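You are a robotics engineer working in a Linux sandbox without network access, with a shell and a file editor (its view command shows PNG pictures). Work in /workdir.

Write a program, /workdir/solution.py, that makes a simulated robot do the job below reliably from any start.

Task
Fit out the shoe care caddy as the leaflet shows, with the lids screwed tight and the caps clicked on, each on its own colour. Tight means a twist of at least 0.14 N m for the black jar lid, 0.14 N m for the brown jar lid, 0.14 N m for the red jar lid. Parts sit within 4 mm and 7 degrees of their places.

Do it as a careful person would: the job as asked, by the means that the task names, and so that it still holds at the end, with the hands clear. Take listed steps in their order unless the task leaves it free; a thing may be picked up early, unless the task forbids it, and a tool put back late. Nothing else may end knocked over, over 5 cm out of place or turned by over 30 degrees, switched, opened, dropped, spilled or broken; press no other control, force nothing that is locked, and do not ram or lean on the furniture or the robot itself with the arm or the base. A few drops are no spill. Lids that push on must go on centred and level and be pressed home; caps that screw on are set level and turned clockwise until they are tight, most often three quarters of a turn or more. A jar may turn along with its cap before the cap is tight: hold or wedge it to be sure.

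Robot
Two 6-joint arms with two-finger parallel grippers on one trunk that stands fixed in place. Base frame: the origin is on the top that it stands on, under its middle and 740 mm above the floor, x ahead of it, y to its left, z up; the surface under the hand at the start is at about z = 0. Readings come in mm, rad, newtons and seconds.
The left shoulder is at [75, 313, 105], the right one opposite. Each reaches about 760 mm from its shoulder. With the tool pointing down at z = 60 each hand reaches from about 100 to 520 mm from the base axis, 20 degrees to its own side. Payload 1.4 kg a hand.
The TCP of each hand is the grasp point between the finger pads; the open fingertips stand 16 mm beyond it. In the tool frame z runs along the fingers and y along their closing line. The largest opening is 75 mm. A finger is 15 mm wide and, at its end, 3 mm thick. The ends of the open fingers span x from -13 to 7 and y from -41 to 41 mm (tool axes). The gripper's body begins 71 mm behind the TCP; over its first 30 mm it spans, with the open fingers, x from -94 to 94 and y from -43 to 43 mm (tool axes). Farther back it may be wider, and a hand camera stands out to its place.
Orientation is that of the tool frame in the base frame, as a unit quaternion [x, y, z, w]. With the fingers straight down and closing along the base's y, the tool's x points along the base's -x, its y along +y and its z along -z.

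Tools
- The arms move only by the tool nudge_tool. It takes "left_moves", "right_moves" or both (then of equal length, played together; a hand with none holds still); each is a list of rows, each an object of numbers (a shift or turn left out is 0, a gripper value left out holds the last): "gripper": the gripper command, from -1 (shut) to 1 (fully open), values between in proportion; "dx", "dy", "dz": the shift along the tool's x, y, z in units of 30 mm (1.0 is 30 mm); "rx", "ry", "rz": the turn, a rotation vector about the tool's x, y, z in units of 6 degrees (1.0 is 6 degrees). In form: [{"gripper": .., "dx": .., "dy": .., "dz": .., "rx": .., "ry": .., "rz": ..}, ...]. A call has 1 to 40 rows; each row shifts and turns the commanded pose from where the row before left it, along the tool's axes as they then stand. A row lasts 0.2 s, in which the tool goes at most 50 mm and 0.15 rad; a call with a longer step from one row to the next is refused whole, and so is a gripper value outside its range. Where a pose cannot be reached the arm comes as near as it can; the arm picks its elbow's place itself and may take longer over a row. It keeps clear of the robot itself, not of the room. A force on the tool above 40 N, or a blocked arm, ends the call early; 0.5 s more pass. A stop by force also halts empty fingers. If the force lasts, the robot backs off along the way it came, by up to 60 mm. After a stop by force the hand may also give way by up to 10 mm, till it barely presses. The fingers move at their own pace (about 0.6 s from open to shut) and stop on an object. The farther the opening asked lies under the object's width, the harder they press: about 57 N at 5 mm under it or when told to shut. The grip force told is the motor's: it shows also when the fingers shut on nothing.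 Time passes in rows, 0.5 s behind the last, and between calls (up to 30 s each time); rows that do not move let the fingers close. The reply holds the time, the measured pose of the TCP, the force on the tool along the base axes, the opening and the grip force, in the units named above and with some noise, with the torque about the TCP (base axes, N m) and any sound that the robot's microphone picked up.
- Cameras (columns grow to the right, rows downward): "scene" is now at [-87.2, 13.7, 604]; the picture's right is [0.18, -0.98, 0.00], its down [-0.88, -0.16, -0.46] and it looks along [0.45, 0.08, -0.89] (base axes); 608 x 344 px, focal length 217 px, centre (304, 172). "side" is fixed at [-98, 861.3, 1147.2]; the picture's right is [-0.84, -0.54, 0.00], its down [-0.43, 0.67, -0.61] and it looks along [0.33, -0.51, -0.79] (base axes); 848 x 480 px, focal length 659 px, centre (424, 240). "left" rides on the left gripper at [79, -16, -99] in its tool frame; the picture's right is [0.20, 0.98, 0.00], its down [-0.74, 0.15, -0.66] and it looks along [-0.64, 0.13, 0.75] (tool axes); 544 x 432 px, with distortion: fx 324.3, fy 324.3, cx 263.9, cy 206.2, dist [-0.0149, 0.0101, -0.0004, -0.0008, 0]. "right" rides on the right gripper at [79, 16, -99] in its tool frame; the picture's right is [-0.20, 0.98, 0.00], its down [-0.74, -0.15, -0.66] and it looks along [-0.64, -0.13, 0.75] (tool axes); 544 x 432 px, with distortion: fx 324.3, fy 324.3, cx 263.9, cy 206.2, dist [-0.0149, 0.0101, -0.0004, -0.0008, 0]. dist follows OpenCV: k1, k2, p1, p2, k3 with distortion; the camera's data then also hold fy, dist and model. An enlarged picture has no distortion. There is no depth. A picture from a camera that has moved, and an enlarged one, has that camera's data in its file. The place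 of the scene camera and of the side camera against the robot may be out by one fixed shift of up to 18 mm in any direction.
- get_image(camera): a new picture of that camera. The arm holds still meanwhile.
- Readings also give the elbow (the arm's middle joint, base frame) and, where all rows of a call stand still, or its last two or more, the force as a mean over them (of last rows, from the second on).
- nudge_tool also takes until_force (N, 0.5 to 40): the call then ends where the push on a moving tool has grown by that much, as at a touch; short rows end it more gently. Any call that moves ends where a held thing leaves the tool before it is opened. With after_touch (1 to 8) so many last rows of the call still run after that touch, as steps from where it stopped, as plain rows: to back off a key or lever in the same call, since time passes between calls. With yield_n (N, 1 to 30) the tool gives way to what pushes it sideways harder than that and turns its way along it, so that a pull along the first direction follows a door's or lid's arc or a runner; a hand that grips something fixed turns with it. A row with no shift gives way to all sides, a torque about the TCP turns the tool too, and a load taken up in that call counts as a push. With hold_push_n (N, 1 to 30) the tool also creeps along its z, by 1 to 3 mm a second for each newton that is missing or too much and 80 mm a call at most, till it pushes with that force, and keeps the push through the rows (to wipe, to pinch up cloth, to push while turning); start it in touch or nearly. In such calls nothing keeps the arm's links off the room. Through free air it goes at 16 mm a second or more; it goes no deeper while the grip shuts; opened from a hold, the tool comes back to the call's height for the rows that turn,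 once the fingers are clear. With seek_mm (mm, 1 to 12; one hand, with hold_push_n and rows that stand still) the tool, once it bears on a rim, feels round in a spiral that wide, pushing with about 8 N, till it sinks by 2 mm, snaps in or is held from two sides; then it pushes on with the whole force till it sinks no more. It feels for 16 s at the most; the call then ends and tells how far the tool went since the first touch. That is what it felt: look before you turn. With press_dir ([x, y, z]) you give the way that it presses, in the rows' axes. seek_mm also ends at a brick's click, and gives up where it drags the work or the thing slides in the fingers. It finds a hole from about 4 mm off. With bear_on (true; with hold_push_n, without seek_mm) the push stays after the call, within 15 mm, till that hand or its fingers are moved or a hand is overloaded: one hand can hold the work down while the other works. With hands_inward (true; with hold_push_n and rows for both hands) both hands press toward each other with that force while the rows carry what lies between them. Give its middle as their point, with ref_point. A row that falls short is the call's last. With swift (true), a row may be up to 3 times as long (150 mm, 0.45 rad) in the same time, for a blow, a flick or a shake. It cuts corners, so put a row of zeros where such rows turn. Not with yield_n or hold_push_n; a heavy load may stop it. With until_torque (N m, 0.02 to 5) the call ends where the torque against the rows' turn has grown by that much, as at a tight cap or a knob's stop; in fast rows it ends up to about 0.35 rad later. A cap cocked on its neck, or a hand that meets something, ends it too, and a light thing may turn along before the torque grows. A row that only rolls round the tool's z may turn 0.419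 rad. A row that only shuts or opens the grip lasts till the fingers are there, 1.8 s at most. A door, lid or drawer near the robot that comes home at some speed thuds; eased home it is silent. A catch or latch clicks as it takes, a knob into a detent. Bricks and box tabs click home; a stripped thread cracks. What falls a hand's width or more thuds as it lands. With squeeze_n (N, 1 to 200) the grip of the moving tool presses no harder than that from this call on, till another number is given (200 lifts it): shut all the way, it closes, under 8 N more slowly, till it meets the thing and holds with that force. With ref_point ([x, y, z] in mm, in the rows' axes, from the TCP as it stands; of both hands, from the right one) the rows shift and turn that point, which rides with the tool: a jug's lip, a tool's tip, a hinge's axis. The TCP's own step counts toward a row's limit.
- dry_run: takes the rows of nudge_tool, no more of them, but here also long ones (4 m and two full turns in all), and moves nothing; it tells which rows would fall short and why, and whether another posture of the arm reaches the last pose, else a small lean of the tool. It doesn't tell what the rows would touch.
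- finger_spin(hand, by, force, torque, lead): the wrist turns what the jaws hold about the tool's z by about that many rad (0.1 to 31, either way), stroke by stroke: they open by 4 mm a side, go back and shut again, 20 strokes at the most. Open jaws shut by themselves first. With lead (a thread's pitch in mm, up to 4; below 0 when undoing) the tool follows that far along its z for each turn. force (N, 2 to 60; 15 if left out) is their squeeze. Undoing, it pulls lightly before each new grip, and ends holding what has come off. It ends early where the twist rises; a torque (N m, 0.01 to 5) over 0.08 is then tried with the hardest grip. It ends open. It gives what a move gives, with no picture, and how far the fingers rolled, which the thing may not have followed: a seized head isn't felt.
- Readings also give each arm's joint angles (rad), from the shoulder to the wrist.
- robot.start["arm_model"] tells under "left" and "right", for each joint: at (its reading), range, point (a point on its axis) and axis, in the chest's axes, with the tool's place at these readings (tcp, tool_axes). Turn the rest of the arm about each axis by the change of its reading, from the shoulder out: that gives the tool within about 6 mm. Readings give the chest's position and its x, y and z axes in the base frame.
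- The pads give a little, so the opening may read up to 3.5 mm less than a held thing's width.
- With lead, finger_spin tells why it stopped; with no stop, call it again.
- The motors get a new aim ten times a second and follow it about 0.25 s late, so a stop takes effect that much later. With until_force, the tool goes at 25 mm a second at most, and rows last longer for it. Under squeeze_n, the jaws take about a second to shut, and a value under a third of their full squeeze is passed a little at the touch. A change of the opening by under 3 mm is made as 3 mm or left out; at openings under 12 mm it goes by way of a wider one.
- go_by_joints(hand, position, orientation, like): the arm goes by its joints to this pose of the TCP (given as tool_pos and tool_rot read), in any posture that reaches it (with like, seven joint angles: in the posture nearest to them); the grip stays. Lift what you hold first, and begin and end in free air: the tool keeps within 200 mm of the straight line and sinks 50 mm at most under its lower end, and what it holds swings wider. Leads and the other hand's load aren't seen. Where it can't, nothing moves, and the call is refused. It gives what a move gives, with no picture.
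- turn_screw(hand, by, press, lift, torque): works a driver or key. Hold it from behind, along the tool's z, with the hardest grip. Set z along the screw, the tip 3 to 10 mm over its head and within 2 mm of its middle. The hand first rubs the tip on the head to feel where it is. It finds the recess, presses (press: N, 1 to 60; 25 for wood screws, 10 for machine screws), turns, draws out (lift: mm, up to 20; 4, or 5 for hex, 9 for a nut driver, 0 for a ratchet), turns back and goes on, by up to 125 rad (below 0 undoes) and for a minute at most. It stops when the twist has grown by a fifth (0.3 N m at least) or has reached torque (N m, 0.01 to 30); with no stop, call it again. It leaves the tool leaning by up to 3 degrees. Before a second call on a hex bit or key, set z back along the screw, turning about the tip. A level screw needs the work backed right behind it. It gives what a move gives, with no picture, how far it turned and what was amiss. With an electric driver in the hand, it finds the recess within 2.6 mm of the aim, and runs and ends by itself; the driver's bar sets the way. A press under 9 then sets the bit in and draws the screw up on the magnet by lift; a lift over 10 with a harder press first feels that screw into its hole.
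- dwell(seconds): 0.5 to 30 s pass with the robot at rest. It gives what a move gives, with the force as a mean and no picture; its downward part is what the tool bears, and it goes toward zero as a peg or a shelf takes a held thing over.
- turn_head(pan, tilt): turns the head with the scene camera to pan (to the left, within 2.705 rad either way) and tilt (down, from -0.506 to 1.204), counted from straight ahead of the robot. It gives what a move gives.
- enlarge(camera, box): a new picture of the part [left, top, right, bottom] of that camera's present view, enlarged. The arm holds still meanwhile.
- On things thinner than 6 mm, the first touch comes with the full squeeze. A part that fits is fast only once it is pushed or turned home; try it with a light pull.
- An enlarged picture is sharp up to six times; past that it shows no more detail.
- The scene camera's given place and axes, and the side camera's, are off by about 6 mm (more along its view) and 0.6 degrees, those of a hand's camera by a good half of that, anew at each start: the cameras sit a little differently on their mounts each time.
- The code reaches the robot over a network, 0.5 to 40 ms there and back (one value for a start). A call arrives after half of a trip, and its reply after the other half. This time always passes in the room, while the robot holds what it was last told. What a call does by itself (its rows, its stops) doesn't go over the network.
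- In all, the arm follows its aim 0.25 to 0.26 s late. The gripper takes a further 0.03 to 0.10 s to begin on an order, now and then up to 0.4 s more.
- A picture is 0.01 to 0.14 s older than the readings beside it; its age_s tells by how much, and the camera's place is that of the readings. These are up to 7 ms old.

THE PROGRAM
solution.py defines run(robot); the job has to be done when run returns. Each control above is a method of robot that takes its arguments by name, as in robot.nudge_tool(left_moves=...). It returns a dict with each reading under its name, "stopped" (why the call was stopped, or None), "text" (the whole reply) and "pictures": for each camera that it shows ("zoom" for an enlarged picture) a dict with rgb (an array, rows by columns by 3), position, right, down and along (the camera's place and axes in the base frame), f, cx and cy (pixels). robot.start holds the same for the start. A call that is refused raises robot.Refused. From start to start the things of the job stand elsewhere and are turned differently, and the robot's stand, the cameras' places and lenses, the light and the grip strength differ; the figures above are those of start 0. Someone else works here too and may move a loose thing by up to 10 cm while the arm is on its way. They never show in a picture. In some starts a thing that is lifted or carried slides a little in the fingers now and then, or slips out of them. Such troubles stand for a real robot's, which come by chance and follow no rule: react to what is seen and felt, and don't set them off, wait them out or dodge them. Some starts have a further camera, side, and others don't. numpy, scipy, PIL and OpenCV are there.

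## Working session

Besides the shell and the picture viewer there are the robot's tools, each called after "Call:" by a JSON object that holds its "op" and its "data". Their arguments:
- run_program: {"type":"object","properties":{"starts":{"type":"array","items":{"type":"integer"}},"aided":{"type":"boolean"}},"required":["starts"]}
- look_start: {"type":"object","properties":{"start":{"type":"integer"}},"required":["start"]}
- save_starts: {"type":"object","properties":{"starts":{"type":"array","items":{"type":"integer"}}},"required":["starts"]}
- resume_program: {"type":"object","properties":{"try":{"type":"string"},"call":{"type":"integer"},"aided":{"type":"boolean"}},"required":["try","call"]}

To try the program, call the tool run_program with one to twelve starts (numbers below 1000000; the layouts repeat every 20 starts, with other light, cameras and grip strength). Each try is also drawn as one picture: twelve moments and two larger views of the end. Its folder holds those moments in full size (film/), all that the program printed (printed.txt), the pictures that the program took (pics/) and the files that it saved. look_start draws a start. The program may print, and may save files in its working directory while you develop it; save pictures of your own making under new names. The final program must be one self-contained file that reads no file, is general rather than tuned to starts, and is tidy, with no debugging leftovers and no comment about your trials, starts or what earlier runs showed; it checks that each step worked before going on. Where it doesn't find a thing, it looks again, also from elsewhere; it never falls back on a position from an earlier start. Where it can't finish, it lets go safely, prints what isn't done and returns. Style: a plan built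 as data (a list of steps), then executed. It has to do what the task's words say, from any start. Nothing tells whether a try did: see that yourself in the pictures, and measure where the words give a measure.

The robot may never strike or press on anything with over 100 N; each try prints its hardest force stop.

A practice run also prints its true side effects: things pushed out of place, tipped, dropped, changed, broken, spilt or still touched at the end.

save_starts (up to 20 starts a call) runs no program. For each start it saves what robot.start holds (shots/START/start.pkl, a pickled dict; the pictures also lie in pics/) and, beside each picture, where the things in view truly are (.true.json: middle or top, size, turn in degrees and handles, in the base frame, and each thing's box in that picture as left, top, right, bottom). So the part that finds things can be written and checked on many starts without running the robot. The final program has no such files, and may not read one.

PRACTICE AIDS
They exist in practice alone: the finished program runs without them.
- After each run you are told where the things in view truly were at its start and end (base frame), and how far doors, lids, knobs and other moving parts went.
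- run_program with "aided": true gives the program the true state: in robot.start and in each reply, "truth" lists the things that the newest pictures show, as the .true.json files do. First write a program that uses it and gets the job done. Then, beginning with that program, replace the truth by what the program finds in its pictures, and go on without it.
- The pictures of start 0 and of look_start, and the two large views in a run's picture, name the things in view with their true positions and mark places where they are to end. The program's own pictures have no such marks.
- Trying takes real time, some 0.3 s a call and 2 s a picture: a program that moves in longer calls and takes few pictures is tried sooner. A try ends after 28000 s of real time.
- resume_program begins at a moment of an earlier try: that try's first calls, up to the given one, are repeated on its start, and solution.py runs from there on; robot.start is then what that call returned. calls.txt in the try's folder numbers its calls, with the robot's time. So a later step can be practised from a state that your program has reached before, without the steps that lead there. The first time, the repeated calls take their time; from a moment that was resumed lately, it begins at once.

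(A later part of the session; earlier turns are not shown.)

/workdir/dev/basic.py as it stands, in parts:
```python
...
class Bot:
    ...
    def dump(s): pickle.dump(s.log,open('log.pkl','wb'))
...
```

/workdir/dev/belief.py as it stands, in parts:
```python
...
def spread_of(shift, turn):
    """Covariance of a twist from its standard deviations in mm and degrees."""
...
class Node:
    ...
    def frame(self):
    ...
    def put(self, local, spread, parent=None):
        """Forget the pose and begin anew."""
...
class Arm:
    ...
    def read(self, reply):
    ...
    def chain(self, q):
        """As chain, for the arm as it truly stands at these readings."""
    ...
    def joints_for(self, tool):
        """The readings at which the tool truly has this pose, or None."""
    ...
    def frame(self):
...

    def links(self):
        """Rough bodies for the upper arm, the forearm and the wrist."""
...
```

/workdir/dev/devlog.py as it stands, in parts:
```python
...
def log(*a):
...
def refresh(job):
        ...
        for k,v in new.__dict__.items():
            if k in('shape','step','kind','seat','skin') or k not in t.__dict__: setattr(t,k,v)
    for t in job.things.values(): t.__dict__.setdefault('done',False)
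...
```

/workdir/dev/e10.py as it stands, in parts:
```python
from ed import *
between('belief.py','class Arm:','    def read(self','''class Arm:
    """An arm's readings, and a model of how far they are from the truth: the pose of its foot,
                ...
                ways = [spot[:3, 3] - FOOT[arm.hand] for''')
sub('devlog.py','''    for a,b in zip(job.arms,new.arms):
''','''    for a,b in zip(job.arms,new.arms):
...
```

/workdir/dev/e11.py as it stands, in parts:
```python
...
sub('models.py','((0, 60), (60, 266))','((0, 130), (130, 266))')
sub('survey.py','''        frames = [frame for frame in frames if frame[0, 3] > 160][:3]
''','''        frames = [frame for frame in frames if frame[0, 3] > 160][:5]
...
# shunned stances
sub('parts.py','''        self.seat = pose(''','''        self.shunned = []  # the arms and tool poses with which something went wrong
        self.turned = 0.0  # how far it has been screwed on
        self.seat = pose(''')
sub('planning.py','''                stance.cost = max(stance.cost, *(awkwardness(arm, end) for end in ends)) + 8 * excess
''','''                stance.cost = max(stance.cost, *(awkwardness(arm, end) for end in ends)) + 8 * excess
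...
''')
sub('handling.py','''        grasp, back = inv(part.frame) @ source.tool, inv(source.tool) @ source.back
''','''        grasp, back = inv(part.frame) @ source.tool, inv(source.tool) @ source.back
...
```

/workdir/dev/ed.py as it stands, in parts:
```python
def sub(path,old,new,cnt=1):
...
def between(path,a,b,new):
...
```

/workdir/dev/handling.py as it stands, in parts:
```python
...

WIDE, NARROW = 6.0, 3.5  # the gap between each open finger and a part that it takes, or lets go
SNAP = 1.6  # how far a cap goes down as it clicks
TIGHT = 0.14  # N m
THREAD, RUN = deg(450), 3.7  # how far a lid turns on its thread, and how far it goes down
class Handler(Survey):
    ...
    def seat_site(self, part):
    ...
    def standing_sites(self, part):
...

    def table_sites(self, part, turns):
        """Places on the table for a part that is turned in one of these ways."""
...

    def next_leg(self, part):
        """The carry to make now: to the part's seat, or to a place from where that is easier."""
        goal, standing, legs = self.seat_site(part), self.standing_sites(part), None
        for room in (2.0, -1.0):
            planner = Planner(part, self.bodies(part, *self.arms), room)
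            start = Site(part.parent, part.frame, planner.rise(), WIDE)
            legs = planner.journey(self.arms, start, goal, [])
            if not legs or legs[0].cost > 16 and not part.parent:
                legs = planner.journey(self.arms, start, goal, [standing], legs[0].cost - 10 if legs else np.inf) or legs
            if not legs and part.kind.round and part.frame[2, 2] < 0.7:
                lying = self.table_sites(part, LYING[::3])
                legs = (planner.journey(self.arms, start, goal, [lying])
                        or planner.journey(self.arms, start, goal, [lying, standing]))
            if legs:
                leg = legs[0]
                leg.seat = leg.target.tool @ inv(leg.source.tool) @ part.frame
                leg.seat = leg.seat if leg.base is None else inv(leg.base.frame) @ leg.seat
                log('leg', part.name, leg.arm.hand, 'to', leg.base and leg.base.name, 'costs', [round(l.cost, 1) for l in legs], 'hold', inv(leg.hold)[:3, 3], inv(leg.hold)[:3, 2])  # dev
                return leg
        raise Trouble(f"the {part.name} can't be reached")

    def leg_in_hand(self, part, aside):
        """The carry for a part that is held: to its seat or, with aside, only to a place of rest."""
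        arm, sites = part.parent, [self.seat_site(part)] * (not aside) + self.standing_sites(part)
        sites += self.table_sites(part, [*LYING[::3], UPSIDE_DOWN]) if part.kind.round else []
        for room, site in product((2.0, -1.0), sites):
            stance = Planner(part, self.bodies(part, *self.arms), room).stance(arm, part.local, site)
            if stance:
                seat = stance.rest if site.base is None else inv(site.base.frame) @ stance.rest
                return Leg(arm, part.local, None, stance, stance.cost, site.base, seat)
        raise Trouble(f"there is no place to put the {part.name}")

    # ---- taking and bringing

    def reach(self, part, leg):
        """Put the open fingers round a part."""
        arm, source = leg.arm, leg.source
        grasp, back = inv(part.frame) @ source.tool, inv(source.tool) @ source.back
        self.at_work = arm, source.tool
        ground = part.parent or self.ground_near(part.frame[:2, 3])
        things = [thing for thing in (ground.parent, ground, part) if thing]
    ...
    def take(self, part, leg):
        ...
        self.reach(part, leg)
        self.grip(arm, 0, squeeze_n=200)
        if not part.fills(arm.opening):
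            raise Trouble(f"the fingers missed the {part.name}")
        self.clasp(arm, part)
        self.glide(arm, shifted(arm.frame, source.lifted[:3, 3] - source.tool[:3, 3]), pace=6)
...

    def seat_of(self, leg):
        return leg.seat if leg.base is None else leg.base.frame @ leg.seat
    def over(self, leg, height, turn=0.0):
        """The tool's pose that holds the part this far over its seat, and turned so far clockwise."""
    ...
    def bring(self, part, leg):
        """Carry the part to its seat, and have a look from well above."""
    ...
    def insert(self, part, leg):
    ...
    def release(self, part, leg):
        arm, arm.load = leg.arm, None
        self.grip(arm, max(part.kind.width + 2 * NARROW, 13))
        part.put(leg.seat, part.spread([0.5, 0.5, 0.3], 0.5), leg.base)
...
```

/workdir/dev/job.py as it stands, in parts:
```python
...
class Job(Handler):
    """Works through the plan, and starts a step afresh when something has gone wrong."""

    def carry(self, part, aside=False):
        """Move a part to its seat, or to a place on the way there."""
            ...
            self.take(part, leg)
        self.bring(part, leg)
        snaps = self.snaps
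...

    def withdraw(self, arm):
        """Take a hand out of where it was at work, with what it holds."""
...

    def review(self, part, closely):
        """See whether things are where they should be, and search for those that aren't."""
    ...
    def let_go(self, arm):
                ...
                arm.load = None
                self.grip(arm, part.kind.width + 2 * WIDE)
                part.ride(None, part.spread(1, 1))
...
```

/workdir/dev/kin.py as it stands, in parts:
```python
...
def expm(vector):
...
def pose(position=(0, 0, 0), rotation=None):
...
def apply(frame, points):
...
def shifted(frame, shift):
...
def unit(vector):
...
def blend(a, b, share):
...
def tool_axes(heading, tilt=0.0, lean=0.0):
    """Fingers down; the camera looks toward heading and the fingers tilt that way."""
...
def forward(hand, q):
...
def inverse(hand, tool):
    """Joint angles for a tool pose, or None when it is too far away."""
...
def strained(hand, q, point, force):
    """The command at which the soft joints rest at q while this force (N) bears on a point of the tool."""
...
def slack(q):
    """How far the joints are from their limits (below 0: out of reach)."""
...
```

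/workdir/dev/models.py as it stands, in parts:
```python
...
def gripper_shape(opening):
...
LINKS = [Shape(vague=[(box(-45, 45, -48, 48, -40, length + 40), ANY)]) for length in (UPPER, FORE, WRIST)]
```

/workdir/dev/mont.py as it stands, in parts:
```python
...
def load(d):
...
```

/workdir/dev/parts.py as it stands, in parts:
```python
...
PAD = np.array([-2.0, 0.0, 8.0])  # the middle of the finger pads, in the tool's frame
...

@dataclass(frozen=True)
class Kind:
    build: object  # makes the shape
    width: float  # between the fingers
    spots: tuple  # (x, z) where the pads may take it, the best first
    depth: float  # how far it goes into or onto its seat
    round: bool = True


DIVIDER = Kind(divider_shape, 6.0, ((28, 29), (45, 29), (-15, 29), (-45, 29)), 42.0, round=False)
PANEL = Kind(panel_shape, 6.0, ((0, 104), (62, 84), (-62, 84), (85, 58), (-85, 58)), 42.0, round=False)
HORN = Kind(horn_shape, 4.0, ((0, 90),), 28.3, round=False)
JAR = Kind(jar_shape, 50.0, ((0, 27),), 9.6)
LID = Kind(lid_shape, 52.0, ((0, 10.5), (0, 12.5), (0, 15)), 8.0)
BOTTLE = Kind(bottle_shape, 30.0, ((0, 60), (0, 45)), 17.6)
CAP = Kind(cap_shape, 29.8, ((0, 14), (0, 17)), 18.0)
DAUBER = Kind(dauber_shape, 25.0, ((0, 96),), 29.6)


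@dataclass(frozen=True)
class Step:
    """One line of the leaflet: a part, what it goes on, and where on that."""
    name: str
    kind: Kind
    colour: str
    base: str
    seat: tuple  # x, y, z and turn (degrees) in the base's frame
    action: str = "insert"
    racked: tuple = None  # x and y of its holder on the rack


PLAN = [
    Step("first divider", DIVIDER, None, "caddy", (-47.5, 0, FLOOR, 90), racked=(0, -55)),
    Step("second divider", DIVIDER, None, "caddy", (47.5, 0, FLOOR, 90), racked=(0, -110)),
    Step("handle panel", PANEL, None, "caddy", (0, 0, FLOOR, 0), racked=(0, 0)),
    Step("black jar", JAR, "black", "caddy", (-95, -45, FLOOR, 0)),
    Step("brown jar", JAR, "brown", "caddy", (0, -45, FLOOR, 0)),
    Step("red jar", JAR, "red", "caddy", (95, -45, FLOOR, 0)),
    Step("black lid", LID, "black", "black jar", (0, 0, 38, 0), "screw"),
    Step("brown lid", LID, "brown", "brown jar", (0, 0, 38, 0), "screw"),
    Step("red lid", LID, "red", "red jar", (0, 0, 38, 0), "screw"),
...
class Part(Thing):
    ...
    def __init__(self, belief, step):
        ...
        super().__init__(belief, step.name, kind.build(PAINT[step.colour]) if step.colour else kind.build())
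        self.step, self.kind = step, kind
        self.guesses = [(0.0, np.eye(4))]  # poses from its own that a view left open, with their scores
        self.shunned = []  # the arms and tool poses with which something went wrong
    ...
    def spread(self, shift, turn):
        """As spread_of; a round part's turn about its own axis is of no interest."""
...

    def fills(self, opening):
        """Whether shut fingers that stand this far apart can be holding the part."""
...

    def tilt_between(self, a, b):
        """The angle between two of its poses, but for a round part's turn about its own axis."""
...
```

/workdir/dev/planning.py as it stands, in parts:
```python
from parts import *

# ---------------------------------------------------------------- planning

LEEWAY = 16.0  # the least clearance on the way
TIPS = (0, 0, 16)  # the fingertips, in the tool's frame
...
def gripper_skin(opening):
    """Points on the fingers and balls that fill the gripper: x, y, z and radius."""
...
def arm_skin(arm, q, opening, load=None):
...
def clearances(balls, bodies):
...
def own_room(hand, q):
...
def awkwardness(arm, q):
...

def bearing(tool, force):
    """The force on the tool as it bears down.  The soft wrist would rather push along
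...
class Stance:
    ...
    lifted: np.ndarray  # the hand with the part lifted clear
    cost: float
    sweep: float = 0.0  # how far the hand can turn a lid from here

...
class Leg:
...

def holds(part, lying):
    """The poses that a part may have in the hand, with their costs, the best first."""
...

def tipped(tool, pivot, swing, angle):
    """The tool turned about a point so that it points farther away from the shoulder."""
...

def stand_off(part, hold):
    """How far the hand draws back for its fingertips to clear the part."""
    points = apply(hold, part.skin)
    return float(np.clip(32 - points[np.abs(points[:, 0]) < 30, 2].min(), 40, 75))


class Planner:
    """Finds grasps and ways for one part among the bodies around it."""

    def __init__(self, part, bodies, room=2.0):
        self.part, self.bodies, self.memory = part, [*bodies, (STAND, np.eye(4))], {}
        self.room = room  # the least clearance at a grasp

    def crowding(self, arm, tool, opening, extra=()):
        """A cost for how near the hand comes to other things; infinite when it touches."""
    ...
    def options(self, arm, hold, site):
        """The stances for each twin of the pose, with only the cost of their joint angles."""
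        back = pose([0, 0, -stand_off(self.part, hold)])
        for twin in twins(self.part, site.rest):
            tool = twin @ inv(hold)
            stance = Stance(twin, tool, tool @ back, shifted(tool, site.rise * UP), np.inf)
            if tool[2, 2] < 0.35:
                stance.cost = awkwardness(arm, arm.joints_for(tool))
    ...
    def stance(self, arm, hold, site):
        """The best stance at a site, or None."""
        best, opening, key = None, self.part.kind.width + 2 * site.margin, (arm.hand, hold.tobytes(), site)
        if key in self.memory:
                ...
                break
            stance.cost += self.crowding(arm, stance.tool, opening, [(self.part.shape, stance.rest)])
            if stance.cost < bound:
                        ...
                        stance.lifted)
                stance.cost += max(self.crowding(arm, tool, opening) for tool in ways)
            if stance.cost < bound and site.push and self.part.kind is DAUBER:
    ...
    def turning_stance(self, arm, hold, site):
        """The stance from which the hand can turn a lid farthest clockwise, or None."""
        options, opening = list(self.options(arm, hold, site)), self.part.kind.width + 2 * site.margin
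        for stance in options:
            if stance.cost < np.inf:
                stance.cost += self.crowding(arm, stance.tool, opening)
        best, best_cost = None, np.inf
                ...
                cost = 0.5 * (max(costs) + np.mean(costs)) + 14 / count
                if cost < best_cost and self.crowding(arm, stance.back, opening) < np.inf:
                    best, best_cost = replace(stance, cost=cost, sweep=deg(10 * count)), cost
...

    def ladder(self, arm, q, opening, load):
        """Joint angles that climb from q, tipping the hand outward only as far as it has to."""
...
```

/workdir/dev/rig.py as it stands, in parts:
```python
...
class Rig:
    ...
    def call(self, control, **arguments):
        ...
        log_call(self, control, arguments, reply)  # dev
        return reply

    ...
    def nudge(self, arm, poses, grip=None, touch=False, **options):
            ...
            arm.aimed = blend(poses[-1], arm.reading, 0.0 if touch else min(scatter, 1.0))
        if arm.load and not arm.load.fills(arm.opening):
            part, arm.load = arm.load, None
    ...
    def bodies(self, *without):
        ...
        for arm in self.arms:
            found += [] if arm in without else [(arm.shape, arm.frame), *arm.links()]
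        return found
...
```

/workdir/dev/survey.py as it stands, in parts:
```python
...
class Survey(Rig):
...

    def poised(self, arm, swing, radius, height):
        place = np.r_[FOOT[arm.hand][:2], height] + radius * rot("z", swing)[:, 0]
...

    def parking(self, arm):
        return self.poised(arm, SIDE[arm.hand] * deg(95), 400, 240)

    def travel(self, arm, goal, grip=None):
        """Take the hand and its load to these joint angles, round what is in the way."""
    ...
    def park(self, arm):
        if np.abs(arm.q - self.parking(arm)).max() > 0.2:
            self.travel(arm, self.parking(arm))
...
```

```bash
cd /workdir/dev && cat ed.py offl.py q7.py lg vv.py crop.py
```

```text
def sub(path,old,new,cnt=1):
    s=open(path).read(); assert old in s,(path,old); open(path,'w').write(s.replace(old,new) if cnt==0 else s.replace(old,new,cnt))
def between(path,a,b,new):
    s=open(path).read(); i=s.index(a); j=len(s) if b is None else s.index(b,i); open(path,'w').write(s[:i]+new+s[j:])
from vv import *
from job import *
import devlog
class R:
    def __init__(s,st=12): s.start=pickle.load(open(f'/workdir/shots/{st}/start.pkl','rb'))
def job_at(run,call):
    return refresh(restore(R(),run,call))
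from offl import *
import time
s=job_at(sys.argv[1],int(sys.argv[2])); part=s.things[sys.argv[3]]
print(part.frame.round(2),part.known)
devlog.D.on=False
import handling
handling.log=print
for k in range(4):
    t=time.time(); leg=s.next_leg(part); print('time %.1f'%(time.time()-t),'seat',leg.seat[:3,3],leg.seat[:3,2], 'q',leg.arm.joints_for(leg.source.tool),leg.arm.joints_for(leg.target.tool))
    if leg.base is s.things[part.step.base]: break
    part.put(leg.seat,part.spread(1,1),leg.base)
#!/bin/bash
# lg run [from-pattern] : compact log
f=/workdir/runs/$1/log.txt
sed -n "/${2:-.}/,\$p" $f | sed -E 's/ +/ /g; s/\[ /[/g; s/ \]/]/g; s/ cpu=[0-9]+ wall=[0-9]+//; s/ nudge//' | cut -c1-${W:-190}
"""vv.py run views cols scale [crop] : overlay logged views (last good fit per thing, else belief)"""
from dbg import *
from survey import *
import glob
D.on=False
def shapes():
    S={n:s for n,s,*_ in FURNISHINGS}; b=Belief()
    for s in PLAN: S[s.name]=Part(b,s).shape
    return S
def rundir(r): return sorted(glob.glob(f'/workdir/runs/{r}*'),key=len)[0]
def loadview(r,n):
    p=pickle.load(open(f'{rundir(r)}/v/{n}.pkl','rb')); p['rgb']=cv2.imdecode(p['png'],1); fits=[]
    if os.path.exists(f'{rundir(r)}/v/{n}.fits'):
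        f=open(f'{rundir(r)}/v/{n}.fits','rb')
        while True:
            try: fits.append(pickle.load(f))
            except EOFError: break
    v=View(p,p['frame']); return v,p,fits
def show(r,n,scale,crop=None,raw=False):
    v,p,fits=loadview(r,n); S=shapes()
    B={k:(S[k],f) for k,f in p['things'].items()}
    for h,(f,o,_) in p['arms'].items(): B[h]=(gripper_shape(round(o)),f); S[h]=B[h][0]
    best={}
    for name,rel,sh,cnt,prior in fits:
        if cnt and sh>=best.get(name,0)-0.02: best[name]=sh; B[name]=(S[name],v.frame@rel)
    names=list(B); balance(v,list(B.values()))
    return overlay(v,list(B.values()),draw=[] if raw else [names.index(k) for k in best],scale=scale,crop=crop)
if __name__=='__main__':
    a=sys.argv; ns=eval(a[2]); crop=eval(a[5]) if len(a)>5 else None
    montage([show(a[1],abs(n),float(a[4]),crop,n<0) for n in ns],int(a[3]),labels=ns)
"""crop.py run "[views]" name [mm] [cols]: raw crops around a thing, with the overlay below"""
from vv import *
def crops(r,ns,name,mm=35,size=260):
    out=[];out2=[]
    for n in ns:
        v,p,fits=loadview(r,n); S=shapes()
        fr=p['things'].get(name); best=0
        for nm,rel,sh,cnt,prior in fits:
            if nm==name and cnt and sh>=best-0.02: best=sh; fr=v.frame@rel
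        c=apply(fr,S[name].middle); px=v.project(c); half=mm*v.f/np.linalg.norm(c-v.frame[:3,3]); k=size/2/half
        M=np.array([[k,0,size/2-k*px[0]],[0,k,size/2-k*px[1]]])
        im=cv2.warpAffine(v.rgb,M,(size,size),flags=cv2.INTER_CUBIC); out.append(im)
        B={k_:(S[k_],f) for k_,f in p['things'].items() if k_!=name}
        for h,(f,o,_) in p['arms'].items(): B[h]=(gripper_shape(round(o)),f)
        balance(v,list(B.values())); im=im.copy()
        e=expected_edges(v,S[name],fr,list(B.values()))
        if len(e[0]):
            found,q,_=find_edges(v,fr,e,2)
            for pp,ff,qq in zip(v.project(apply(fr,e[0])),found,q):
                cv2.circle(im,tuple(np.round((M@[*pp,1])*16).astype(int)),20,(0,255,0) if qq>0 and abs(ff)<1.2 else (0,160,255) if qq>0 else (255,0,255),-1,cv2.LINE_AA,4)
        out2.append(im)
    return out,out2
if __name__=='__main__':
    a=sys.argv; ns=eval(a[2]); o,o2=crops(a[1],ns,a[3],float(a[4]) if len(a)>4 else 35)
    montage(o+o2,len(ns),labels=ns+ns)
```

```bash
cd /workdir/runs && grep -l "dry_run" */calls.txt | head; grep -h -o -E "[^|]{0,120}(itself|too near|other arm|other hand)[^|]{0,120}" */log.txt */printed.txt 2>/dev/null | sed -E 's/[0-9]+/N/g' | sort | uniq -c | sort -rn | head -8 | cut -c1-330
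```

```text
003_start1/calls.txt
012_start12/calls.txt
```

```bash
cd /workdir/runs && ls 012_start12 003_start1; head -c 1200 012_start12/printed.txt; echo; grep -h -o -E "out of reach[^|]{0,160}" */log.txt */printed.txt 2>/dev/null | sed -E 's/[0-9]+/N/g' | sort | uniq -c | sort -rn | head -8 | cut -c1-230
```

```text
003_start1:
calls.txt
film
film.png
g1.png
pics
printed.txt
solution.py

012_start12:
calls.txt
dry.pkl
film
film.png
printed.txt
solution.py
right hand would fall short: row 18, 19, 20, 21, 22, 23, 24, 25, 26, 27, 28, 29 (row 18: the arm would meet the robot's body; short by 11.0 mm and 0.0 rad; no clear posture reaches the last pose from here)

      4 out of reach, approached as far as the arm can: row N (row N: the arm would meet the robot's body; short by N.N mm and N.N rad)
      2 out of reach, approached as far as the arm can: row N (row N: the arm would meet the robot's body; short by N.N mm and N.N rad) 
      1 out of reach, approached as far as the arm can: row N, N (row N: the arm would meet the robot's body; short by N.N mm and N.N rad)
      1 out of reach, approached as far as the arm can: row N (row N: the arm can't take that pose from this posture; short by N.N mm and N.N rad)
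      1 out of reach, approached as far as the arm can: row N (row N: joint N at its end (N is at the shoulder); short by N.N mm and N.N rad)
      1 out of reach, approached as far as the arm can', "left joints allow a turn about the tool's z of", "right joints allow a turn about the tool's z of", 'chest position', 'che
```

```bash
cd /workdir && cat > solution.py <<'E'
import os; os.environ['OMP_NUM_THREADS']='1'
import sys; sys.path.insert(0,'/workdir/dev')
from job import *
import pickle
def run(robot):
    s=Job(robot); L,R=s.arms; rng=np.random.default_rng(1); out=[]
    for arm in s.arms:
        rungs = Planner(None, []).ladder(arm, arm.q, arm.opening, None)[0]
        s.follow(arm, [*rungs[1:9], s.poised(arm, arm.q[0], 330, 240)])
    for trial in range(3):
        while True:
            T=pose([330,0,290],Rotation.random(random_state=rng).as_matrix()); q=inverse('left',T)
            if slack(q)>0.15 and awkwardness(L,q)<3 and T[2,2]<0.2: break
        s.follow(L,[q],grip=20)
        n=0
        while n<70:
            A=Rotation.random(random_state=rng).as_matrix(); goal=pose(L.reading[:3,3]+rng.normal(0,25,3),A)
            d=unit(-A[:,2]+rng.normal(0,0.4,3))
            line=[shifted(goal,d*k) for k in np.arange(180,-21,-8.)]
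            qs=[inverse('right',p) for p in line]
            if min(map(slack,qs))<0.05 or min(own_room('right',x) for x in qs)<15: continue
            if np.linalg.norm(apply(line[0],[-36,0,-54])-apply(L.reading,[-36,0,-54]))<200: continue
            lead=[forward('right',R.q+t*(qs[0]-R.q)) for t in np.linspace(0,1,9)[1:-1]]
            r=robot.dry_run(right_moves=rows_between([R.aimed,*lead,*line]))
            out.append((L.reading,L.q,lead+line,r['text'])); n+=1
            if n<4: print(r['text'][:300])
    pickle.dump(out,open('dry.pkl','wb'))
E
```

```text
(no output)
```

Call:
{"op": "run_program", "data": {"starts": [12], "aided": true}}

```text
start 12: the program ran to its end; ended at 41 s after 215 calls; force stops 0; side effects: none; picture: runs/040_start12/film.png
truly, at the start (base frame, mm): shoe care caddy middle [330.0, 9.0, 25.0], turned -96.0 degrees; slotted divider middle [337.0, 333.0, 29.0], turned -90.0 degrees; slotted divider middle [282.0, 333.0, 29.0], turned -90.0 degrees; handle panel middle [392.0, 333.0, 66.0], turned -90.0 degrees; black dauber middle [215.0, 368.0, 64.0], turned -90.0 degrees; brown dauber middle [215.0, 298.0, 64.0], turned -90.0 degrees; red dauber middle [215.0, 438.0, 64.0], turned -90.0 degrees; shoe horn middle [215.0, 233.0, 64.0], turned -90.0 degrees; black polish jar middle [293.0, -210.0, 31.0], turned -90.0 degrees; brown polish jar middle [293.0, -293.0, 31.0], turned -90.0 degrees; red polish jar middle [280.0, -363.0, 31.0], turned 16.0 degrees; white cleaner bottle middle [378.0, -323.0, 55.0], turned -90.0 degrees; blue gloss bottle middle [374.0, -394.0, 55.0], turned 24.0 degrees; black jar lid middle [170.0, -284.0, 15.0], turned -80.0 degrees; brown jar lid middle [193.0,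 -382.0, 16.0], turned -156.0 degrees; red jar lid middle [210.0, -210.0, 16.0], turned -90.0 degrees
truly, at the end (base frame, mm): shoe care caddy middle [330.0, 9.0, 25.0], turned -96.0 degrees; slotted divider middle [337.0, 333.0, 29.0], turned -90.0 degrees; slotted divider middle [282.0, 333.0, 29.0], turned -90.0 degrees; handle panel middle [392.0, 333.0, 66.0], turned -90.0 degrees; black dauber middle [215.0, 368.0, 64.0], turned -90.0 degrees; brown dauber middle [215.0, 298.0, 64.0], turned -90.0 degrees; red dauber middle [215.0, 438.0, 64.0], turned -90.0 degrees; shoe horn middle [215.0, 233.0, 64.0], turned -90.0 degrees; black polish jar middle [293.0, -210.0, 31.0], turned -90.0 degrees; brown polish jar middle [293.0, -293.0, 31.0], turned -90.0 degrees; red polish jar middle [280.0, -363.0, 31.0], turned 16.0 degrees; white cleaner bottle middle [378.0, -323.0, 55.0], turned -90.0 degrees; blue gloss bottle middle [374.0, -394.0, 55.0], turned 24.0 degrees; black jar lid middle [170.0, -284.0, 15.0], turned -80.0 degrees; brown jar lid middle [193.0, -382.0, 16.0], turned -156.0 degrees; red jar lid middle [210.0, -210.0, 16.0], turned -90.0 degrees
every row is in reach
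every row is in reach
every row is in reach
every row is in reach
right hand would fall short: row 4, 5, 6, 7, 8, 9, 10, 11, 12, 13, 14, 15, 16, 17, 18, 19, 20, 21, 22, 23, 24, 25, 26, 27, 28, 29, 30, 31, 32, 33 (row 4: the arm would meet the other arm; short by 54.0 mm and 0.297 rad; no clear posture reaches the last pose from here; it does with the tool turned b
right hand would fall short: row 6, 7, 8, 9, 10, 11, 12, 13, 14, 15, 16, 17, 18, 19, 20, 21, 22, 23, 24, 25, 26, 27, 28, 29, 30, 31, 32, 33 (row 6: the arm would meet the other arm; short by 20.0 mm and 0.105 rad; no clear posture reaches the last pose from here; it does with the tool turned by [-0.
every row is in reach
every row is in reach
every row is in reach
```

```bash
cd /workdir/dev && cat > m1.py <<'E'
from planning import *
import pickle,re
from scipy.optimize import least_squares
out=pickle.load(open('/workdir/runs/040_start12/dry.pkl','rb'))
B=[];free=[]
for Lr,Lq,P,t in out:
    m=re.search(r'\(row (\d+): ([^;]*);',t)
    if not m: free.append(inv(Lr)@P[-1]); continue
    k=int(m[1])-1
    if 'other arm' in m[2] and k>8: B.append((inv(Lr)@blend(P[k-1],P[k],0.5),Lr,Lq,P[k]))
print(len(B),len(free))
def true_gap(T):
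    sk=gripper_skin(75); b=np.c_[apply(T,sk[:,:3]),sk[:,3]]
    return (gripper_shape(20).distance(b[:,:3])-b[:,3]).min()
print('gap at boundary',np.percentile([true_gap(b[0]) for b in B],[0,10,25,50,75,90,100]).round())
print('gap free',np.percentile([true_gap(b) for b in free],[0,10,25,50,75,90,100]).round())
print('tcp dist',np.percentile([np.linalg.norm(b[0][:3,3]) for b in B],[0,10,25,50,75,90,100]).round())
print('tcp dist free',np.percentile([np.linalg.norm(b[:3,3]) for b in free],[0,10,25,50,75,90,100]).round())
Ts=np.array([b[0] for b in B]); Fs=np.array(free)
def gaps(p,Ts):
    p=p.reshape(-1,4); a=p[:,:3]; b=a*[1,-1,1]; w=np.einsum('kij,mj->kmi',Ts[:,:3,:3],b)+Ts[:,None,:3,3]
    return (np.linalg.norm(w[:,:,None]-a[None,None],axis=-1)-p[:,3][:,None]-p[:,3][None]).min((1,2))
rng=np.random.default_rng(0)
for base in ([(-36,0,-54,70),(79,-16,-119,35)],[(-36,0,-54,70),(79,-16,-119,35),(-44,0,-140,40)],[(-36,0,-54,60),(79,-16,-119,35),(-44,0,-140,40),(0,0,-10,20)]):
    best=None
    for it in range(25):
        p0=np.array(base,float).ravel(); p0=p0+rng.normal(0,12,len(p0))
        r=least_squares(lambda p:np.r_[gaps(p,Ts),np.minimum(gaps(p,Fs),0)],p0,loss='soft_l1',f_scale=3)
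        if best is None or r.cost<best.cost: best=r
    print(best.x.reshape(-1,4).round(),np.percentile(gaps(best.x,Ts),[0,5,25,50,75,95,100]).round(1),gaps(best.x,Fs).min().round())
E
OMP_NUM_THREADS=1 python m1.py
```

```text
28 162
gap at boundary [-33. -24. -16.  -4.   1.  14.  28.]
gap free [-40. -23. -14.  -6.  -2.   6.  26.]
tcp dist [ 28.  44.  56. 103. 133. 155. 193.]
tcp dist free [ 3. 28. 35. 46. 58. 68. 98.]
[[ -80.  107. -132.   37.]
 [  -3.   -1. -105.   47.]] [-28.  -23.3  -6.2   1.2   6.6  20.8  25.4] -34.0
[[ -74.  126. -173.   37.]
 [  77.   16.  -37.    1.]
 [ -30.   10. -118.   53.]] [-14.4 -10.2  -3.5   0.3   5.4  16.7  31.7] -14.0
[[ -96.  110. -198.   36.]
 [ 103.  -40. -181.    6.]
 [ -52.  -33. -139.   51.]
 [ -22.    3.  -44.  -89.]] [-14.5 -11.5  -4.5   0.1   4.2  16.3  20.6] -1.0
```

```bash
cd /workdir/dev && mkdir -p /workdir/bak/a && cp *.py /workdir/bak/a/ && cat > e12.py <<'E'
from ed import *
# ---- parts
between('parts.py','@dataclass(frozen=True)\nclass Kind:','@dataclass(frozen=True)\nclass Step:','''@dataclass(frozen=True)
class Kind:
    build: object  # makes the shape
    width: float  # between the fingers
    spots: tuple  # (x, z) where the pads may take it, the best first
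    depth: float  # how far it goes into or onto its seat
    spares: tuple = ()  # (x, z, width) where they may take it when it has fallen
    edges: tuple = ()  # (x, z, width, slant) where they may take a plate from edge to edge

    @property
    def round(self):
        return not self.edges


DIVIDER = Kind(divider_shape, 6.0, ((28, 29), (45, 29), (-15, 29), (-45, 29)), 42.0,
               edges=((25, 21, 42, 0), (-25, 21, 42, 0), (65, 21, 42, 0), (-65, 21, 42, 0)))
PANEL = Kind(panel_shape, 6.0, ((0, 104), (62, 84), (-62, 84), (85, 58), (-85, 58)), 42.0,
             spares=((0, 20, 6), (120, 21, 6), (-120, 21, 6)),
             edges=((0, 106, 20, 0), (25, 106, 20, 0), (-25, 106, 20, 0), (125, 21, 42, 0), (-125, 21, 42, 0)))
HORN = Kind(horn_shape, 4.0, ((0, 90),), 28.3, spares=((0, 15, 4), (0, 45, 4)), edges=((0, 30, 22, 90), (0, 12, 22, 90)))
JAR = Kind(jar_shape, 50.0, ((0, 27),), 9.6, spares=((0, 12, 50),))
LID = Kind(lid_shape, 52.0, ((0, 10.5), (0, 12.5), (0, 15)), 8.0, spares=((0, 4.5, 52), (0, 1, 52)))
BOTTLE = Kind(bottle_shape, 30.0, ((0, 60), (0, 45)), 17.6, spares=((0, 25, 30), (0, 10, 30)))
CAP = Kind(cap_shape, 29.8, ((0, 14), (0, 17)), 18.0, spares=((0, 9, 29.8), (0, 4, 29.8)))
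DAUBER = Kind(dauber_shape, 25.0, ((0, 96),), 29.6, spares=((0, 55, 15.3), (0, 35, 15.3), (0, 12, 15.3), (0, 104, 25)))


@dataclass
class Pinch:
    """A place on a part where the fingers can take it."""
    frame: np.ndarray  # at the middle of the pads, with y along their closing line
    width: float
    shallow: bool = False  # only the fingertips get hold


def pinches(kind):
    spots = [*((x, z, kind.width) for x, z in kind.spots), *kind.spares]
    across = [Pinch(pose([x, 8.5 - kind.width / 2, z], rot("y", deg(slant + flip)) @ rot("x", -np.pi / 2)), width, True)
              for x, z, width, slant in kind.edges for flip in (0, 180)]
    return [Pinch(pose([x, 0, z]), width) for x, z, width in spots] + across


''')
sub('parts.py','''        self.step, self.kind = step, kind
''','''        self.step, self.kind, self.pinches = step, kind, pinches(kind)
''')
between('parts.py','    def fills(self, opening):','    def tilt_between','''    def pinch(self, hold):
        """The pinch that a pose in the hand comes nearest to."""
        point, line = apply(inv(hold), PAD), hold[1, :3] * (not self.kind.round)
        return min(self.pinches, key=lambda p: np.linalg.norm(p.frame[:3, 3] - point) - 200 * abs(p.frame[:3, 1] @ line))

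    def fills(self, arm):
        """Whether a hand's shut fingers stand so far apart that they can be holding the part."""
        width = self.pinch(inv(arm.frame) @ self.frame).width
        return 0.85 * width - 1.5 < arm.opening < width + 3

''')
# ---- belief
between('belief.py','    def links(self):',None,'''    def bodies(self, q, opening):
        """The gripper at these readings, and rough bodies for the upper arm, the forearm and the wrist."""
        tool, points, spins = self.chain(q)
        ways = unit(np.diff(points[1:5], axis=0))
        links = [(shape, pose(point, np.array([np.cross(spins[1], way), spins[1], way]).T))
                 for shape, point, way in zip(LINKS, points[1:], ways)]
        return [(gripper_shape(round(opening * 2) / 2), tool), *links]
''')
sub('rig.py','[(arm.shape, arm.frame), *arm.links()]','arm.bodies(arm.q, arm.opening)')
between('rig.py','        if arm.load and not arm.load.fills','        return reply','''        for holder in self.arms:
            if holder.load and not holder.load.fills(holder):
                part, holder.load = holder.load, None
                part.put(part.frame, part.spread(10, 10))
                part.known = False
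                raise Trouble(f"the {part.name} slipped out of the fingers")
''')
# ---- planning
sub('planning.py','''    cost: float
    sweep: float = 0.0''','''    opening: float
    cost: float = np.inf
    sweep: float = 0.0''')
between('planning.py','def holds(part, lying):','def tipped(','''def holds(part, lying, fallen=False):
    """The poses that a part may have in the hand, with their costs, the best first."""
    found = []
    for rank, pinch in enumerate(part.pinches if fallen else part.pinches[:len(part.kind.spots)]):
        tilts = [*range(-170, 181, 10), *range(-135, 136, 90)] if lying else range(-20, 51, 10)
        for tilt in range(-30, 31, 10) if pinch.shallow else tilts:
            hold = inv(pinch.frame @ pose(rotation=tool_axes(0, deg(tilt))) @ pose(-PAD))
            fingers = apply(inv(hold), gripper_skin(round(pinch.width))[:, :3])
            if not fallen or part.shape.distance(fingers).min() > -1.5:
                found.append((0.3 * rank + (abs(tilt) / 7 if pinch.shallow else min(((tilt - 15) / 35) ** 2, 1.5)), hold))
    return sorted(found, key=lambda entry: entry[0])


def twins(part, rest, fallen=False):
    """The poses in which a part looks the same and, unless it has fallen, can be taken with a level grip."""
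    if not part.kind.round:
        return [rest, rest @ pose(rotation=rot("z", np.pi))]
    if abs(rest[2, 2]) > 0.7:
        level, turns = -np.arctan2(rest[1, 0], rest[0, 0]) * np.sign(rest[2, 2]), range(0, 360, 10)
    else:
        level, turns = np.arctan2(rest[2, 1], rest[2, 0]), range(0, 360, 15) if fallen else (0, 180, 12, -12, 168, 192)
    return [rest @ pose(rotation=rot("z", level + deg(turn))) for turn in turns]


''')
sub('planning.py','''    def __init__(self, part, bodies, room=2.0):''','''    def __init__(self, part, bodies, room=2.0, fallen=False):''')
sub('planning.py','''        self.room = room  # the least clearance at a grasp
''','''        self.room = room  # the least clearance at a grasp
        self.fallen = fallen  # whether any grasp will do
''')
sub('planning.py','''        back = pose([0, 0, -stand_off(self.part, hold)])
        for twin in twins(self.part, site.rest):
            tool = twin @ inv(hold)
            stance = Stance(twin, tool, tool @ back, shifted(tool, site.rise * UP), np.inf)
''','''        back, opening = stand_off(self.part, hold), self.part.pinch(hold).width + 2 * site.margin
        for twin in twins(self.part, site.rest, self.fallen):
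            tool = twin @ inv(hold)
            stance = Stance(twin, tool, tool @ back, shifted(tool, site.rise * UP), opening)
''')
between('planning.py','def stand_off(','class Planner:','''def stand_off(part, hold):
    """The step back by which the fingertips clear the part."""
    points = apply(hold, part.skin)
    return pose([0, 0, -np.clip(32 - points[np.abs(points[:, 0]) < 30, 2].min(), 40, 75)])


''')
sub('planning.py','''        best, opening, key = None, self.part.kind.width + 2 * site.margin, (arm.hand, hold.tobytes(), site)''','''        best, key = None, (arm.hand, hold.tobytes(), site)''')
sub('planning.py','self.crowding(arm, stance.tool, opening, [(self.part.shape, stance.rest)])','self.crowding(arm, stance.tool, stance.opening, [(self.part.shape, stance.rest)])')
sub('planning.py','max(self.crowding(arm, tool, opening) for tool in ways)','max(self.crowding(arm, tool, stance.opening) for tool in ways)')
sub('planning.py','''        options, opening = list(self.options(arm, hold, site)), self.part.kind.width + 2 * site.margin
''','''        options = list(self.options(arm, hold, site))
''')
sub('planning.py','self.crowding(arm, stance.tool, opening)','self.crowding(arm, stance.tool, stance.opening)')
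sub('planning.py','self.crowding(arm, stance.back, opening)','self.crowding(arm, stance.back, stance.opening)')
sub('planning.py','''    def ladder(self''','''    def pickups(self, arms, site):
        """Every way to take the part up, wherever it may lead, the best first."""
        choices = holds(self.part, True, self.fallen)
        stances = [(arm, cost, hold, self.stance(arm, hold, site)) for arm in arms for cost, hold in choices]
        legs = [Leg(arm, hold, stance, None, cost + stance.cost) for arm, cost, hold, stance in stances if stance]
        return sorted(legs, key=lambda leg: leg.cost)

    def second_grips(self, held, choices):
        """Where a second hand can be on the part, seen from the first, with costs and the second's holds."""
        first, found = gripper_shape(round(self.part.pinch(held).width + 2 * WIDE)), []
        second, away = gripper_skin(round(self.part.kind.width + 2 * WIDE)), inv(stand_off(self.part, held))
        for (cost, hold), twin in product(choices, twins(self.part, held, True)[::1 + self.part.kind.round]):
            tool = twin @ inv(hold)
            room = min((first.distance(apply(place, second[:, :3])) - second[:, 3]).min()
                       for place in (tool, tool @ stand_off(self.part, hold), away @ tool))
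            found += [(cost + 8 * np.exp(-room / 12), tool, hold)] * bool(room > 6)
        return sorted(found, key=lambda entry: entry[0])

    def meeting(self, giver, held, taker, choices):
        """A pose in the air for the giver's tool, and the leg by which the other hand takes the part over; or None."""
        def strain(arm, tool, hold):
            cost = awkwardness(arm, arm.joints_for(tool))
            return cost if cost == np.inf else max(cost, awkwardness(arm, arm.joints_for(tool @ stand_off(self.part, hold))))

        grips, random, options = self.second_grips(held, choices)[:30], np.random.default_rng(len(self.part.shunned)), []
        for turn in random.standard_normal((1200 * bool(grips), 4)):
            tool = pose(random.uniform(*MEETING_ROOM), Rotation.from_quat(turn).as_matrix())
            own = strain(giver, tool, held)
            options += [(own + cost + strain(taker, tool @ other, hold), tool, tool @ other, hold)
                        for cost, other, hold in grips if own < 6]
        span, opening = self.part.pinch(held).width, self.part.kind.width + 2 * WIDE
        for cost, tool, other, hold in sorted(options, key=lambda entry: entry[0])[:200]:
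            q, back = giver.joints_for(tool), other @ stand_off(self.part, hold)
            if cost < np.inf and clearances(arm_skin(giver, q, span, (self.part, held)), self.bodies).min() > 30:
                around = [*self.bodies, *giver.bodies(q, span)]
                if (clearances(arm_skin(taker, taker.joints_for(other), opening), around).min() > 6
                        and Planner(None, [*around, (self.part.shape, tool @ held)]).way(
                            taker, parking(taker), taker.joints_for(back), opening)):
                    return tool, Leg(taker, hold, Stance(tool @ held, other, back, other, opening), None, cost)
        return None

    def ladder(self''')
sub('planning.py','from parts import *\n','from parts import *\nfrom itertools import product\n')
sub('planning.py','''LEEWAY = 16.0''','''WIDE, NARROW = 6.0, 3.5  # the gap between each open finger and a part that it takes, or lets go
MEETING_ROOM = (220, -110, 200), (400, 110, 340)  # the corners of the space where one hand may pass a part to the other
LEEWAY = 16.0''')
sub('handling.py','''WIDE, NARROW = 6.0, 3.5  # the gap between each open finger and a part that it takes, or lets go
''','')
between('survey.py','    def poised(self','    def travel(','')
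sub('planning.py','''def bearing(tool''','''def poised(arm, swing, radius, height):
    place = np.r_[FOOT[arm.hand][:2], height] + radius * rot("z", swing)[:, 0]
    return inverse(arm.hand, pose(place, tool_axes(swing, deg(25))))


def parking(arm):
    return poised(arm, SIDE[arm.hand] * deg(95), 400, 240)


def bearing(tool''')
for f in ('survey.py','job.py'):
    s=open(f).read().replace('self.parking(','parking(').replace('self.poised(','poised('); open(f,'w').write(s)
# ---- handling
between('handling.py','    def next_leg(self, part):','    def seat_of(self','''    def next_leg(self, part):
        """The carry to make now: to the part's seat, or to a place from where that is easier."""
        goal, standing = self.seat_site(part), self.standing_sites(part)
        for room in (2.0, -1.0):
            planner = Planner(part, self.bodies(part, *self.arms), room)
            start = Site(part.parent, part.frame, planner.rise(), WIDE)
            legs = planner.journey(self.arms, start, goal, [])
            if not legs or legs[0].cost > 16 and not part.parent:
                legs = planner.journey(self.arms, start, goal, [standing], legs[0].cost - 10 if legs else np.inf) or legs
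            if legs:
                leg = legs[0]
                leg.seat = leg.target.tool @ inv(leg.source.tool) @ part.frame
                leg.seat = leg.seat if leg.base is None else inv(leg.base.frame) @ leg.seat
                log('leg', part.name, leg.arm.hand, 'to', leg.base and leg.base.name, 'costs', [round(l.cost, 1) for l in legs], 'hold', inv(leg.hold)[:3, 3], inv(leg.hold)[:3, 2])  # dev
                return leg
        return self.rescue(part)

    def rescue(self, part):
        """A grasp for a part that lies awkwardly: any from which the other hand can take it over."""
        for room, margin in ((0.0, WIDE), (-1.0, NARROW), (-3.0, 2.5)):
            planner = Planner(part, self.bodies(part, *self.arms), room, fallen=True)
            for leg in planner.pickups(self.arms, Site(part.parent, part.frame, planner.rise(), margin))[:12]:
                if self.meeting(part, leg.arm, leg.hold):
                    log('rescue', part.name, leg.arm.hand, room, 'cost %.1f' % leg.cost, 'hold', apply(inv(leg.hold), PAD), inv(leg.hold)[:3, 2], leg.source.opening)  # dev
                    return leg
        raise Trouble(f"the {part.name} can't be reached")

    def meeting(self, part, giver, held):
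        """Plan how the other hand takes a part over, best in a hold in which it can put the part in its place."""
        taker, = (arm for arm in self.arms if arm is not giver)
        planner, choices = Planner(part, self.bodies(part, *self.arms)), []
        sites = [self.seat_site(part), *self.standing_sites(part)[:3]]
        for cost, hold in holds(part, False):
            stances = ((10 * (site is not sites[0]), planner.stance(taker, hold, site)) for site in sites)
            choices.append((cost + next((toll + stance.cost for toll, stance in stances if stance), 40), hold))
        return planner.meeting(giver, held, taker, choices)

    def leg_in_hand(self, part, sites):
        """The carry for a part that is held, to the first of these sites where it can go; or None."""
        for room, site in product((2.0, -1.0), sites):
            stance = Planner(part, self.bodies(part, *self.arms), room).stance(part.parent, part.local, site)
            if stance:
                seat = stance.rest if site.base is None else inv(site.base.frame) @ stance.rest
                return Leg(part.parent, part.local, None, stance, stance.cost, site.base, seat)
        return None

    # ---- taking and bringing

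    def reach(self, part, leg):
        """Put the open fingers round a part."""
        arm, source, held = leg.arm, leg.source, isinstance(part.parent, Arm)
        grasp, back = inv(source.rest if held else part.frame) @ source.tool, inv(source.tool) @ source.back
        self.at_work = arm, source.tool
        ground = part.parent or self.ground_near(part.frame[:2, 3])
        things = [ground, part] if held or not ground.parent else [ground.parent, ground, part]
        near = [other for other in self.loose() if other.known and 0 < gap(other.frame, part.frame)[0] < 130]
        (self.travel if held else self.go_alone)(arm, arm.joints_for(source.back), min(source.opening, 75))
        for thing, fit in zip(things + near, self.look(arm, *things, *near)):
            unseen = fit.count > 80 and fit.share < 0.3
            if not fit.good and (thing is part and not isinstance(ground, (Part, Arm)) or thing in (part, *near) and unseen):
                raise Trouble(f"the {thing.name} is not where it was")
        if gap(arm.frame, part.frame @ grasp @ back)[0] > 2.5:
            self.glide(arm, part.frame @ grasp @ back)
        self.glide(arm, part.frame @ grasp, pace=8)
        fit = self.look(arm, *things)[-1]
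        if fit.count > 30 and fit.share < 0.3:
            raise Trouble(f"the {part.name} is not between the fingers")
        grasp = grasp @ pose([0, 0, 2.5 * part.pinch(leg.hold).shallow])
        if gap(arm.frame, part.frame @ grasp)[0] > 1.5:
            self.glide(arm, part.frame @ grasp)

    def shut(self, arm, part):
        self.grip(arm, 0, squeeze_n=200)
        if not part.fills(arm):
            raise Trouble(f"the fingers missed the {part.name}")

    def take(self, part, leg):
        arm, source = leg.arm, leg.source
        self.reach(part, leg)
        self.shut(arm, part)
        self.clasp(arm, part)
        self.glide(arm, shifted(arm.frame, source.lifted[:3, 3] - source.tool[:3, 3]), pace=6)
        self.look(arm, part)

    def clasp(self, arm, part):
        """The fingers have shut on a part, which centres it between them."""
        local = inv(arm.frame) @ part.frame
        pinch = local @ part.pinch(local).frame
        axis, across = (pinch[:3, 2], [1, 0, 1]) if part.kind.round else (pinch[:3, 1], [0, 1, 0])
        turn = pose(PAD) @ pose(rotation=expm(np.cross(axis, unit(axis * across)))) @ pose(-PAD)
        local = shifted(turn @ local, [0, -(turn @ pinch)[1, 3], 0])
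        pads = adjoint(inv(local) @ pose(PAD))
        part.put(local, pads @ spread_of([1, 0.3, 1], [0.8, 1.5, 0.8]) @ pads.T + spread_of(0.01, 0.001), arm)
        arm.load, part.guesses, part.turned = part, [(0.0, np.eye(4))], 0.0

    def hand_over(self, part):
        """Pass a part to the other hand in the air."""
        giver, span = part.parent, part.pinch(part.local).width
        meeting, away = self.meeting(part, giver, part.local), stand_off(part, part.local)
        if not meeting:
            raise Trouble(f"the other hand can't take the {part.name} over")
        tool, leg = meeting
        log('meeting', part.name, 'cost %.1f' % leg.cost, tool[:3, 3], tool[:3, 2], 'taker', leg.source.tool[:3, 2], apply(inv(leg.hold), PAD), inv(leg.hold)[:3, 2])  # dev
        self.at_work = giver, tool
        self.go_alone(giver, giver.joints_for(tool))
        self.look(giver, part)
        self.confirm(self.head_view(apply(part.frame, part.shape.middle), 600), part)
        self.reach(part, leg)
        self.shut(leg.arm, part)
        giver.load = None
        self.clasp(leg.arm, part)
        self.grip(giver, span + 2 * WIDE)
        self.glide(giver, giver.frame @ away)
        self.park(giver)
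        self.look(leg.arm, part)

''')
sub('handling.py','''        self.grip(arm, max(part.kind.width + 2 * NARROW, 13))''','''        self.grip(arm, max(part.pinch(part.local).width + 2 * NARROW, 13))''')
sub('handling.py','''        self.grip(arm, 0, squeeze_n=200)
        if not lid.fills(arm.opening):
            raise Trouble(f"the fingers missed the {lid.name}")
''','''        self.shut(arm, lid)
''')
between('job.py','    def carry(self','        self.bring(part, leg)','''    def way_on(self, part, aside):
        """The carry for a part that is held, in another hold if need be: to its seat or, with aside, to a place of rest."""
        sites = [self.seat_site(part)] * (not aside) + self.standing_sites(part)
        for _ in range(3):
            usual = any(part.pinch(part.local) is pinch for pinch in part.pinches[:len(part.kind.spots)])
            leg = usual and self.leg_in_hand(part, sites)
            if leg:
                return leg
            self.hand_over(part)
        raise Trouble(f"there is no place to put the {part.name}")

    def carry(self, part, aside=False):
        """Move a part to its seat, or to a place on the way there."""
        leg = None if isinstance(part.parent, Arm) else self.next_leg(part)
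        if leg:
            self.take(part, leg)
        if not (leg and leg.target):
            leg = self.way_on(part, aside)
''')
between('job.py','    def withdraw(self','    def review(','''    def relax(self, arm):
        """Ease off till the hand bears on nothing."""
        for _ in range(3):
            self.glide(arm, arm.frame)
            if np.linalg.norm(arm.force) < 6:
                break
            arm.aimed = forward(arm.hand, strained(arm.hand, arm.q, arm.frame[:3, 3], arm.force))

    def withdraw(self, arm):
        """Take a hand out of where it was at work, with what it holds."""
        if np.abs(arm.q - parking(arm)).max() < 0.2:
            return
        self.relax(arm)
        if not arm.load and 3 < arm.opening < 70 and arm.squeezing:
            self.grip(arm, arm.opening + 2 * NARROW)
        load, back = arm.load and (arm.load, arm.load.local), arm.frame @ pose([0, 0, -35])
        if clearances(arm_skin(arm, arm.q, arm.opening, load), self.bodies(arm, arm.load)).min() < LEEWAY:
            if not load and awkwardness(arm, arm.joints_for(back)) < np.inf:
                self.glide(arm, back, pace=8)
            elif arm.frame[2, 3] < 180:
                self.follow(arm, Planner(arm.load, []).ladder(arm, arm.q, arm.opening, load)[0][1:5], pace=10)
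        self.park(arm)

''')
sub('job.py','''self.go_alone(arm, poised(arm, np.arctan2(y, x), np.hypot(x, y), 200))''','''self.go_alone(arm, poised(arm, np.arctan2(y, x), np.hypot(x, y), 200))''')
sub('job.py','''self.grip(arm, part.kind.width + 2 * WIDE)''','''self.grip(arm, arm.opening + 2 * WIDE)''')
between('handling.py','    def table_sites(','    def next_leg(','')
sub('devlog.py',"'seat','skin')","'seat','skin','pinches')")
E
python e12.py && grep -n "kind.width\|\.fills(\|self.leg\b\|links()\|table_sites" rig.py planning.py survey.py handling.py job.py | cut -c1-170; grep -h "^leg" ../runs/03[89]_*/log.txt | grep -E "costs \[[^]]*,[^]]*,[^]]*\]" | head; cat dbg.py | head -30
```

```text
rig.py:78:            if holder.load and not holder.load.fills(holder):
planning.py:180:        bodies = [(self.part.shape, frame), (gripper_shape(round(self.part.kind.width)), tool), *self.bodies[:-1]]
planning.py:258:                                self.part.kind.width, (self.part, hold)):
planning.py:265:            leg = self.leg(arms, start, goal, bound)
planning.py:269:            last = self.leg(arms, stop, goal, bound)
planning.py:286:        second, away = gripper_skin(round(self.part.kind.width + 2 * WIDE)), inv(stand_off(self.part, held))
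planning.py:306:        span, opening = self.part.pinch(held).width, self.part.kind.width + 2 * WIDE
handling.py:26:            if room[k] > part.kind.width / 2 + (30 if level[k] else 18) and margin[k] > part.kind.width / 2 + 3:
handling.py:114:        if not part.fills(arm):
import sys; sys.path.insert(0,'/workdir/dev')
from mont import *
from vision import *
np.set_printoptions(precision=2,suppress=True,linewidth=170)
def overlay(view,bodies,draw=None,scale=2,reach=2,crop=None):
    im=cv2.resize(view.rgb,None,fx=scale,fy=scale,interpolation=cv2.INTER_CUBIC)
    for k,(s,f) in enumerate(bodies):
        if draw is not None and k not in draw: continue
        e=expected_edges(view,s,f,bodies[:k]+bodies[k+1:])
        if len(e[0])==0: continue
        px=view.project(apply(f,e[0])); found,q,_=find_edges(view,f,e,reach)
        for p,ff,qq in zip(px,found,q):
            c=(0,255,0) if qq>0 and abs(ff)<1.2 else (0,160,255) if qq>0 else (255,0,255)
            cv2.circle(im,tuple(np.round(((p+0.5)*scale-0.5)*16).astype(int)),16,c,-1,cv2.LINE_AA,4)
    if crop is not None: im=im[int(crop[1]*scale):int(crop[3]*scale),int(crop[0]*scale):int(crop[2]*scale)]
    return im
def render(view,bodies,k=2):
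    u,v=np.meshgrid(np.arange(0,view.size[0],k),np.arange(0,view.size[1],k))
    r=view.rays(np.c_[u.ravel(),v.ravel()]); out=[]
    for i in range(0,len(r),8000): out.append(trace(bodies,view.frame[:3,3],r[i:i+8000])[1])
    return np.vstack(out).reshape(u.shape+(3,)).clip(0,255).astype(np.uint8)
def tthings(t):
    t=t['things'] if isinstance(t,dict) else t
    out={}
    for x in t: out[x['name']+('2' if x['name'] in out else '')]=x
    return out
def ortho(view,frame,z,x0,x1,y0,y1,res=4):
    X,Y=np.meshgrid(np.arange(x0,x1,1/res),np.arange(y1,y0,-1/res))
    P=apply(frame,np.c_[X.ravel(),Y.ravel(),np.full(X.size,z)])
    return view.sample(view.project(P),view.rgb.astype(np.float32)).reshape(X.shape+(3,)).astype(np.uint8)
```

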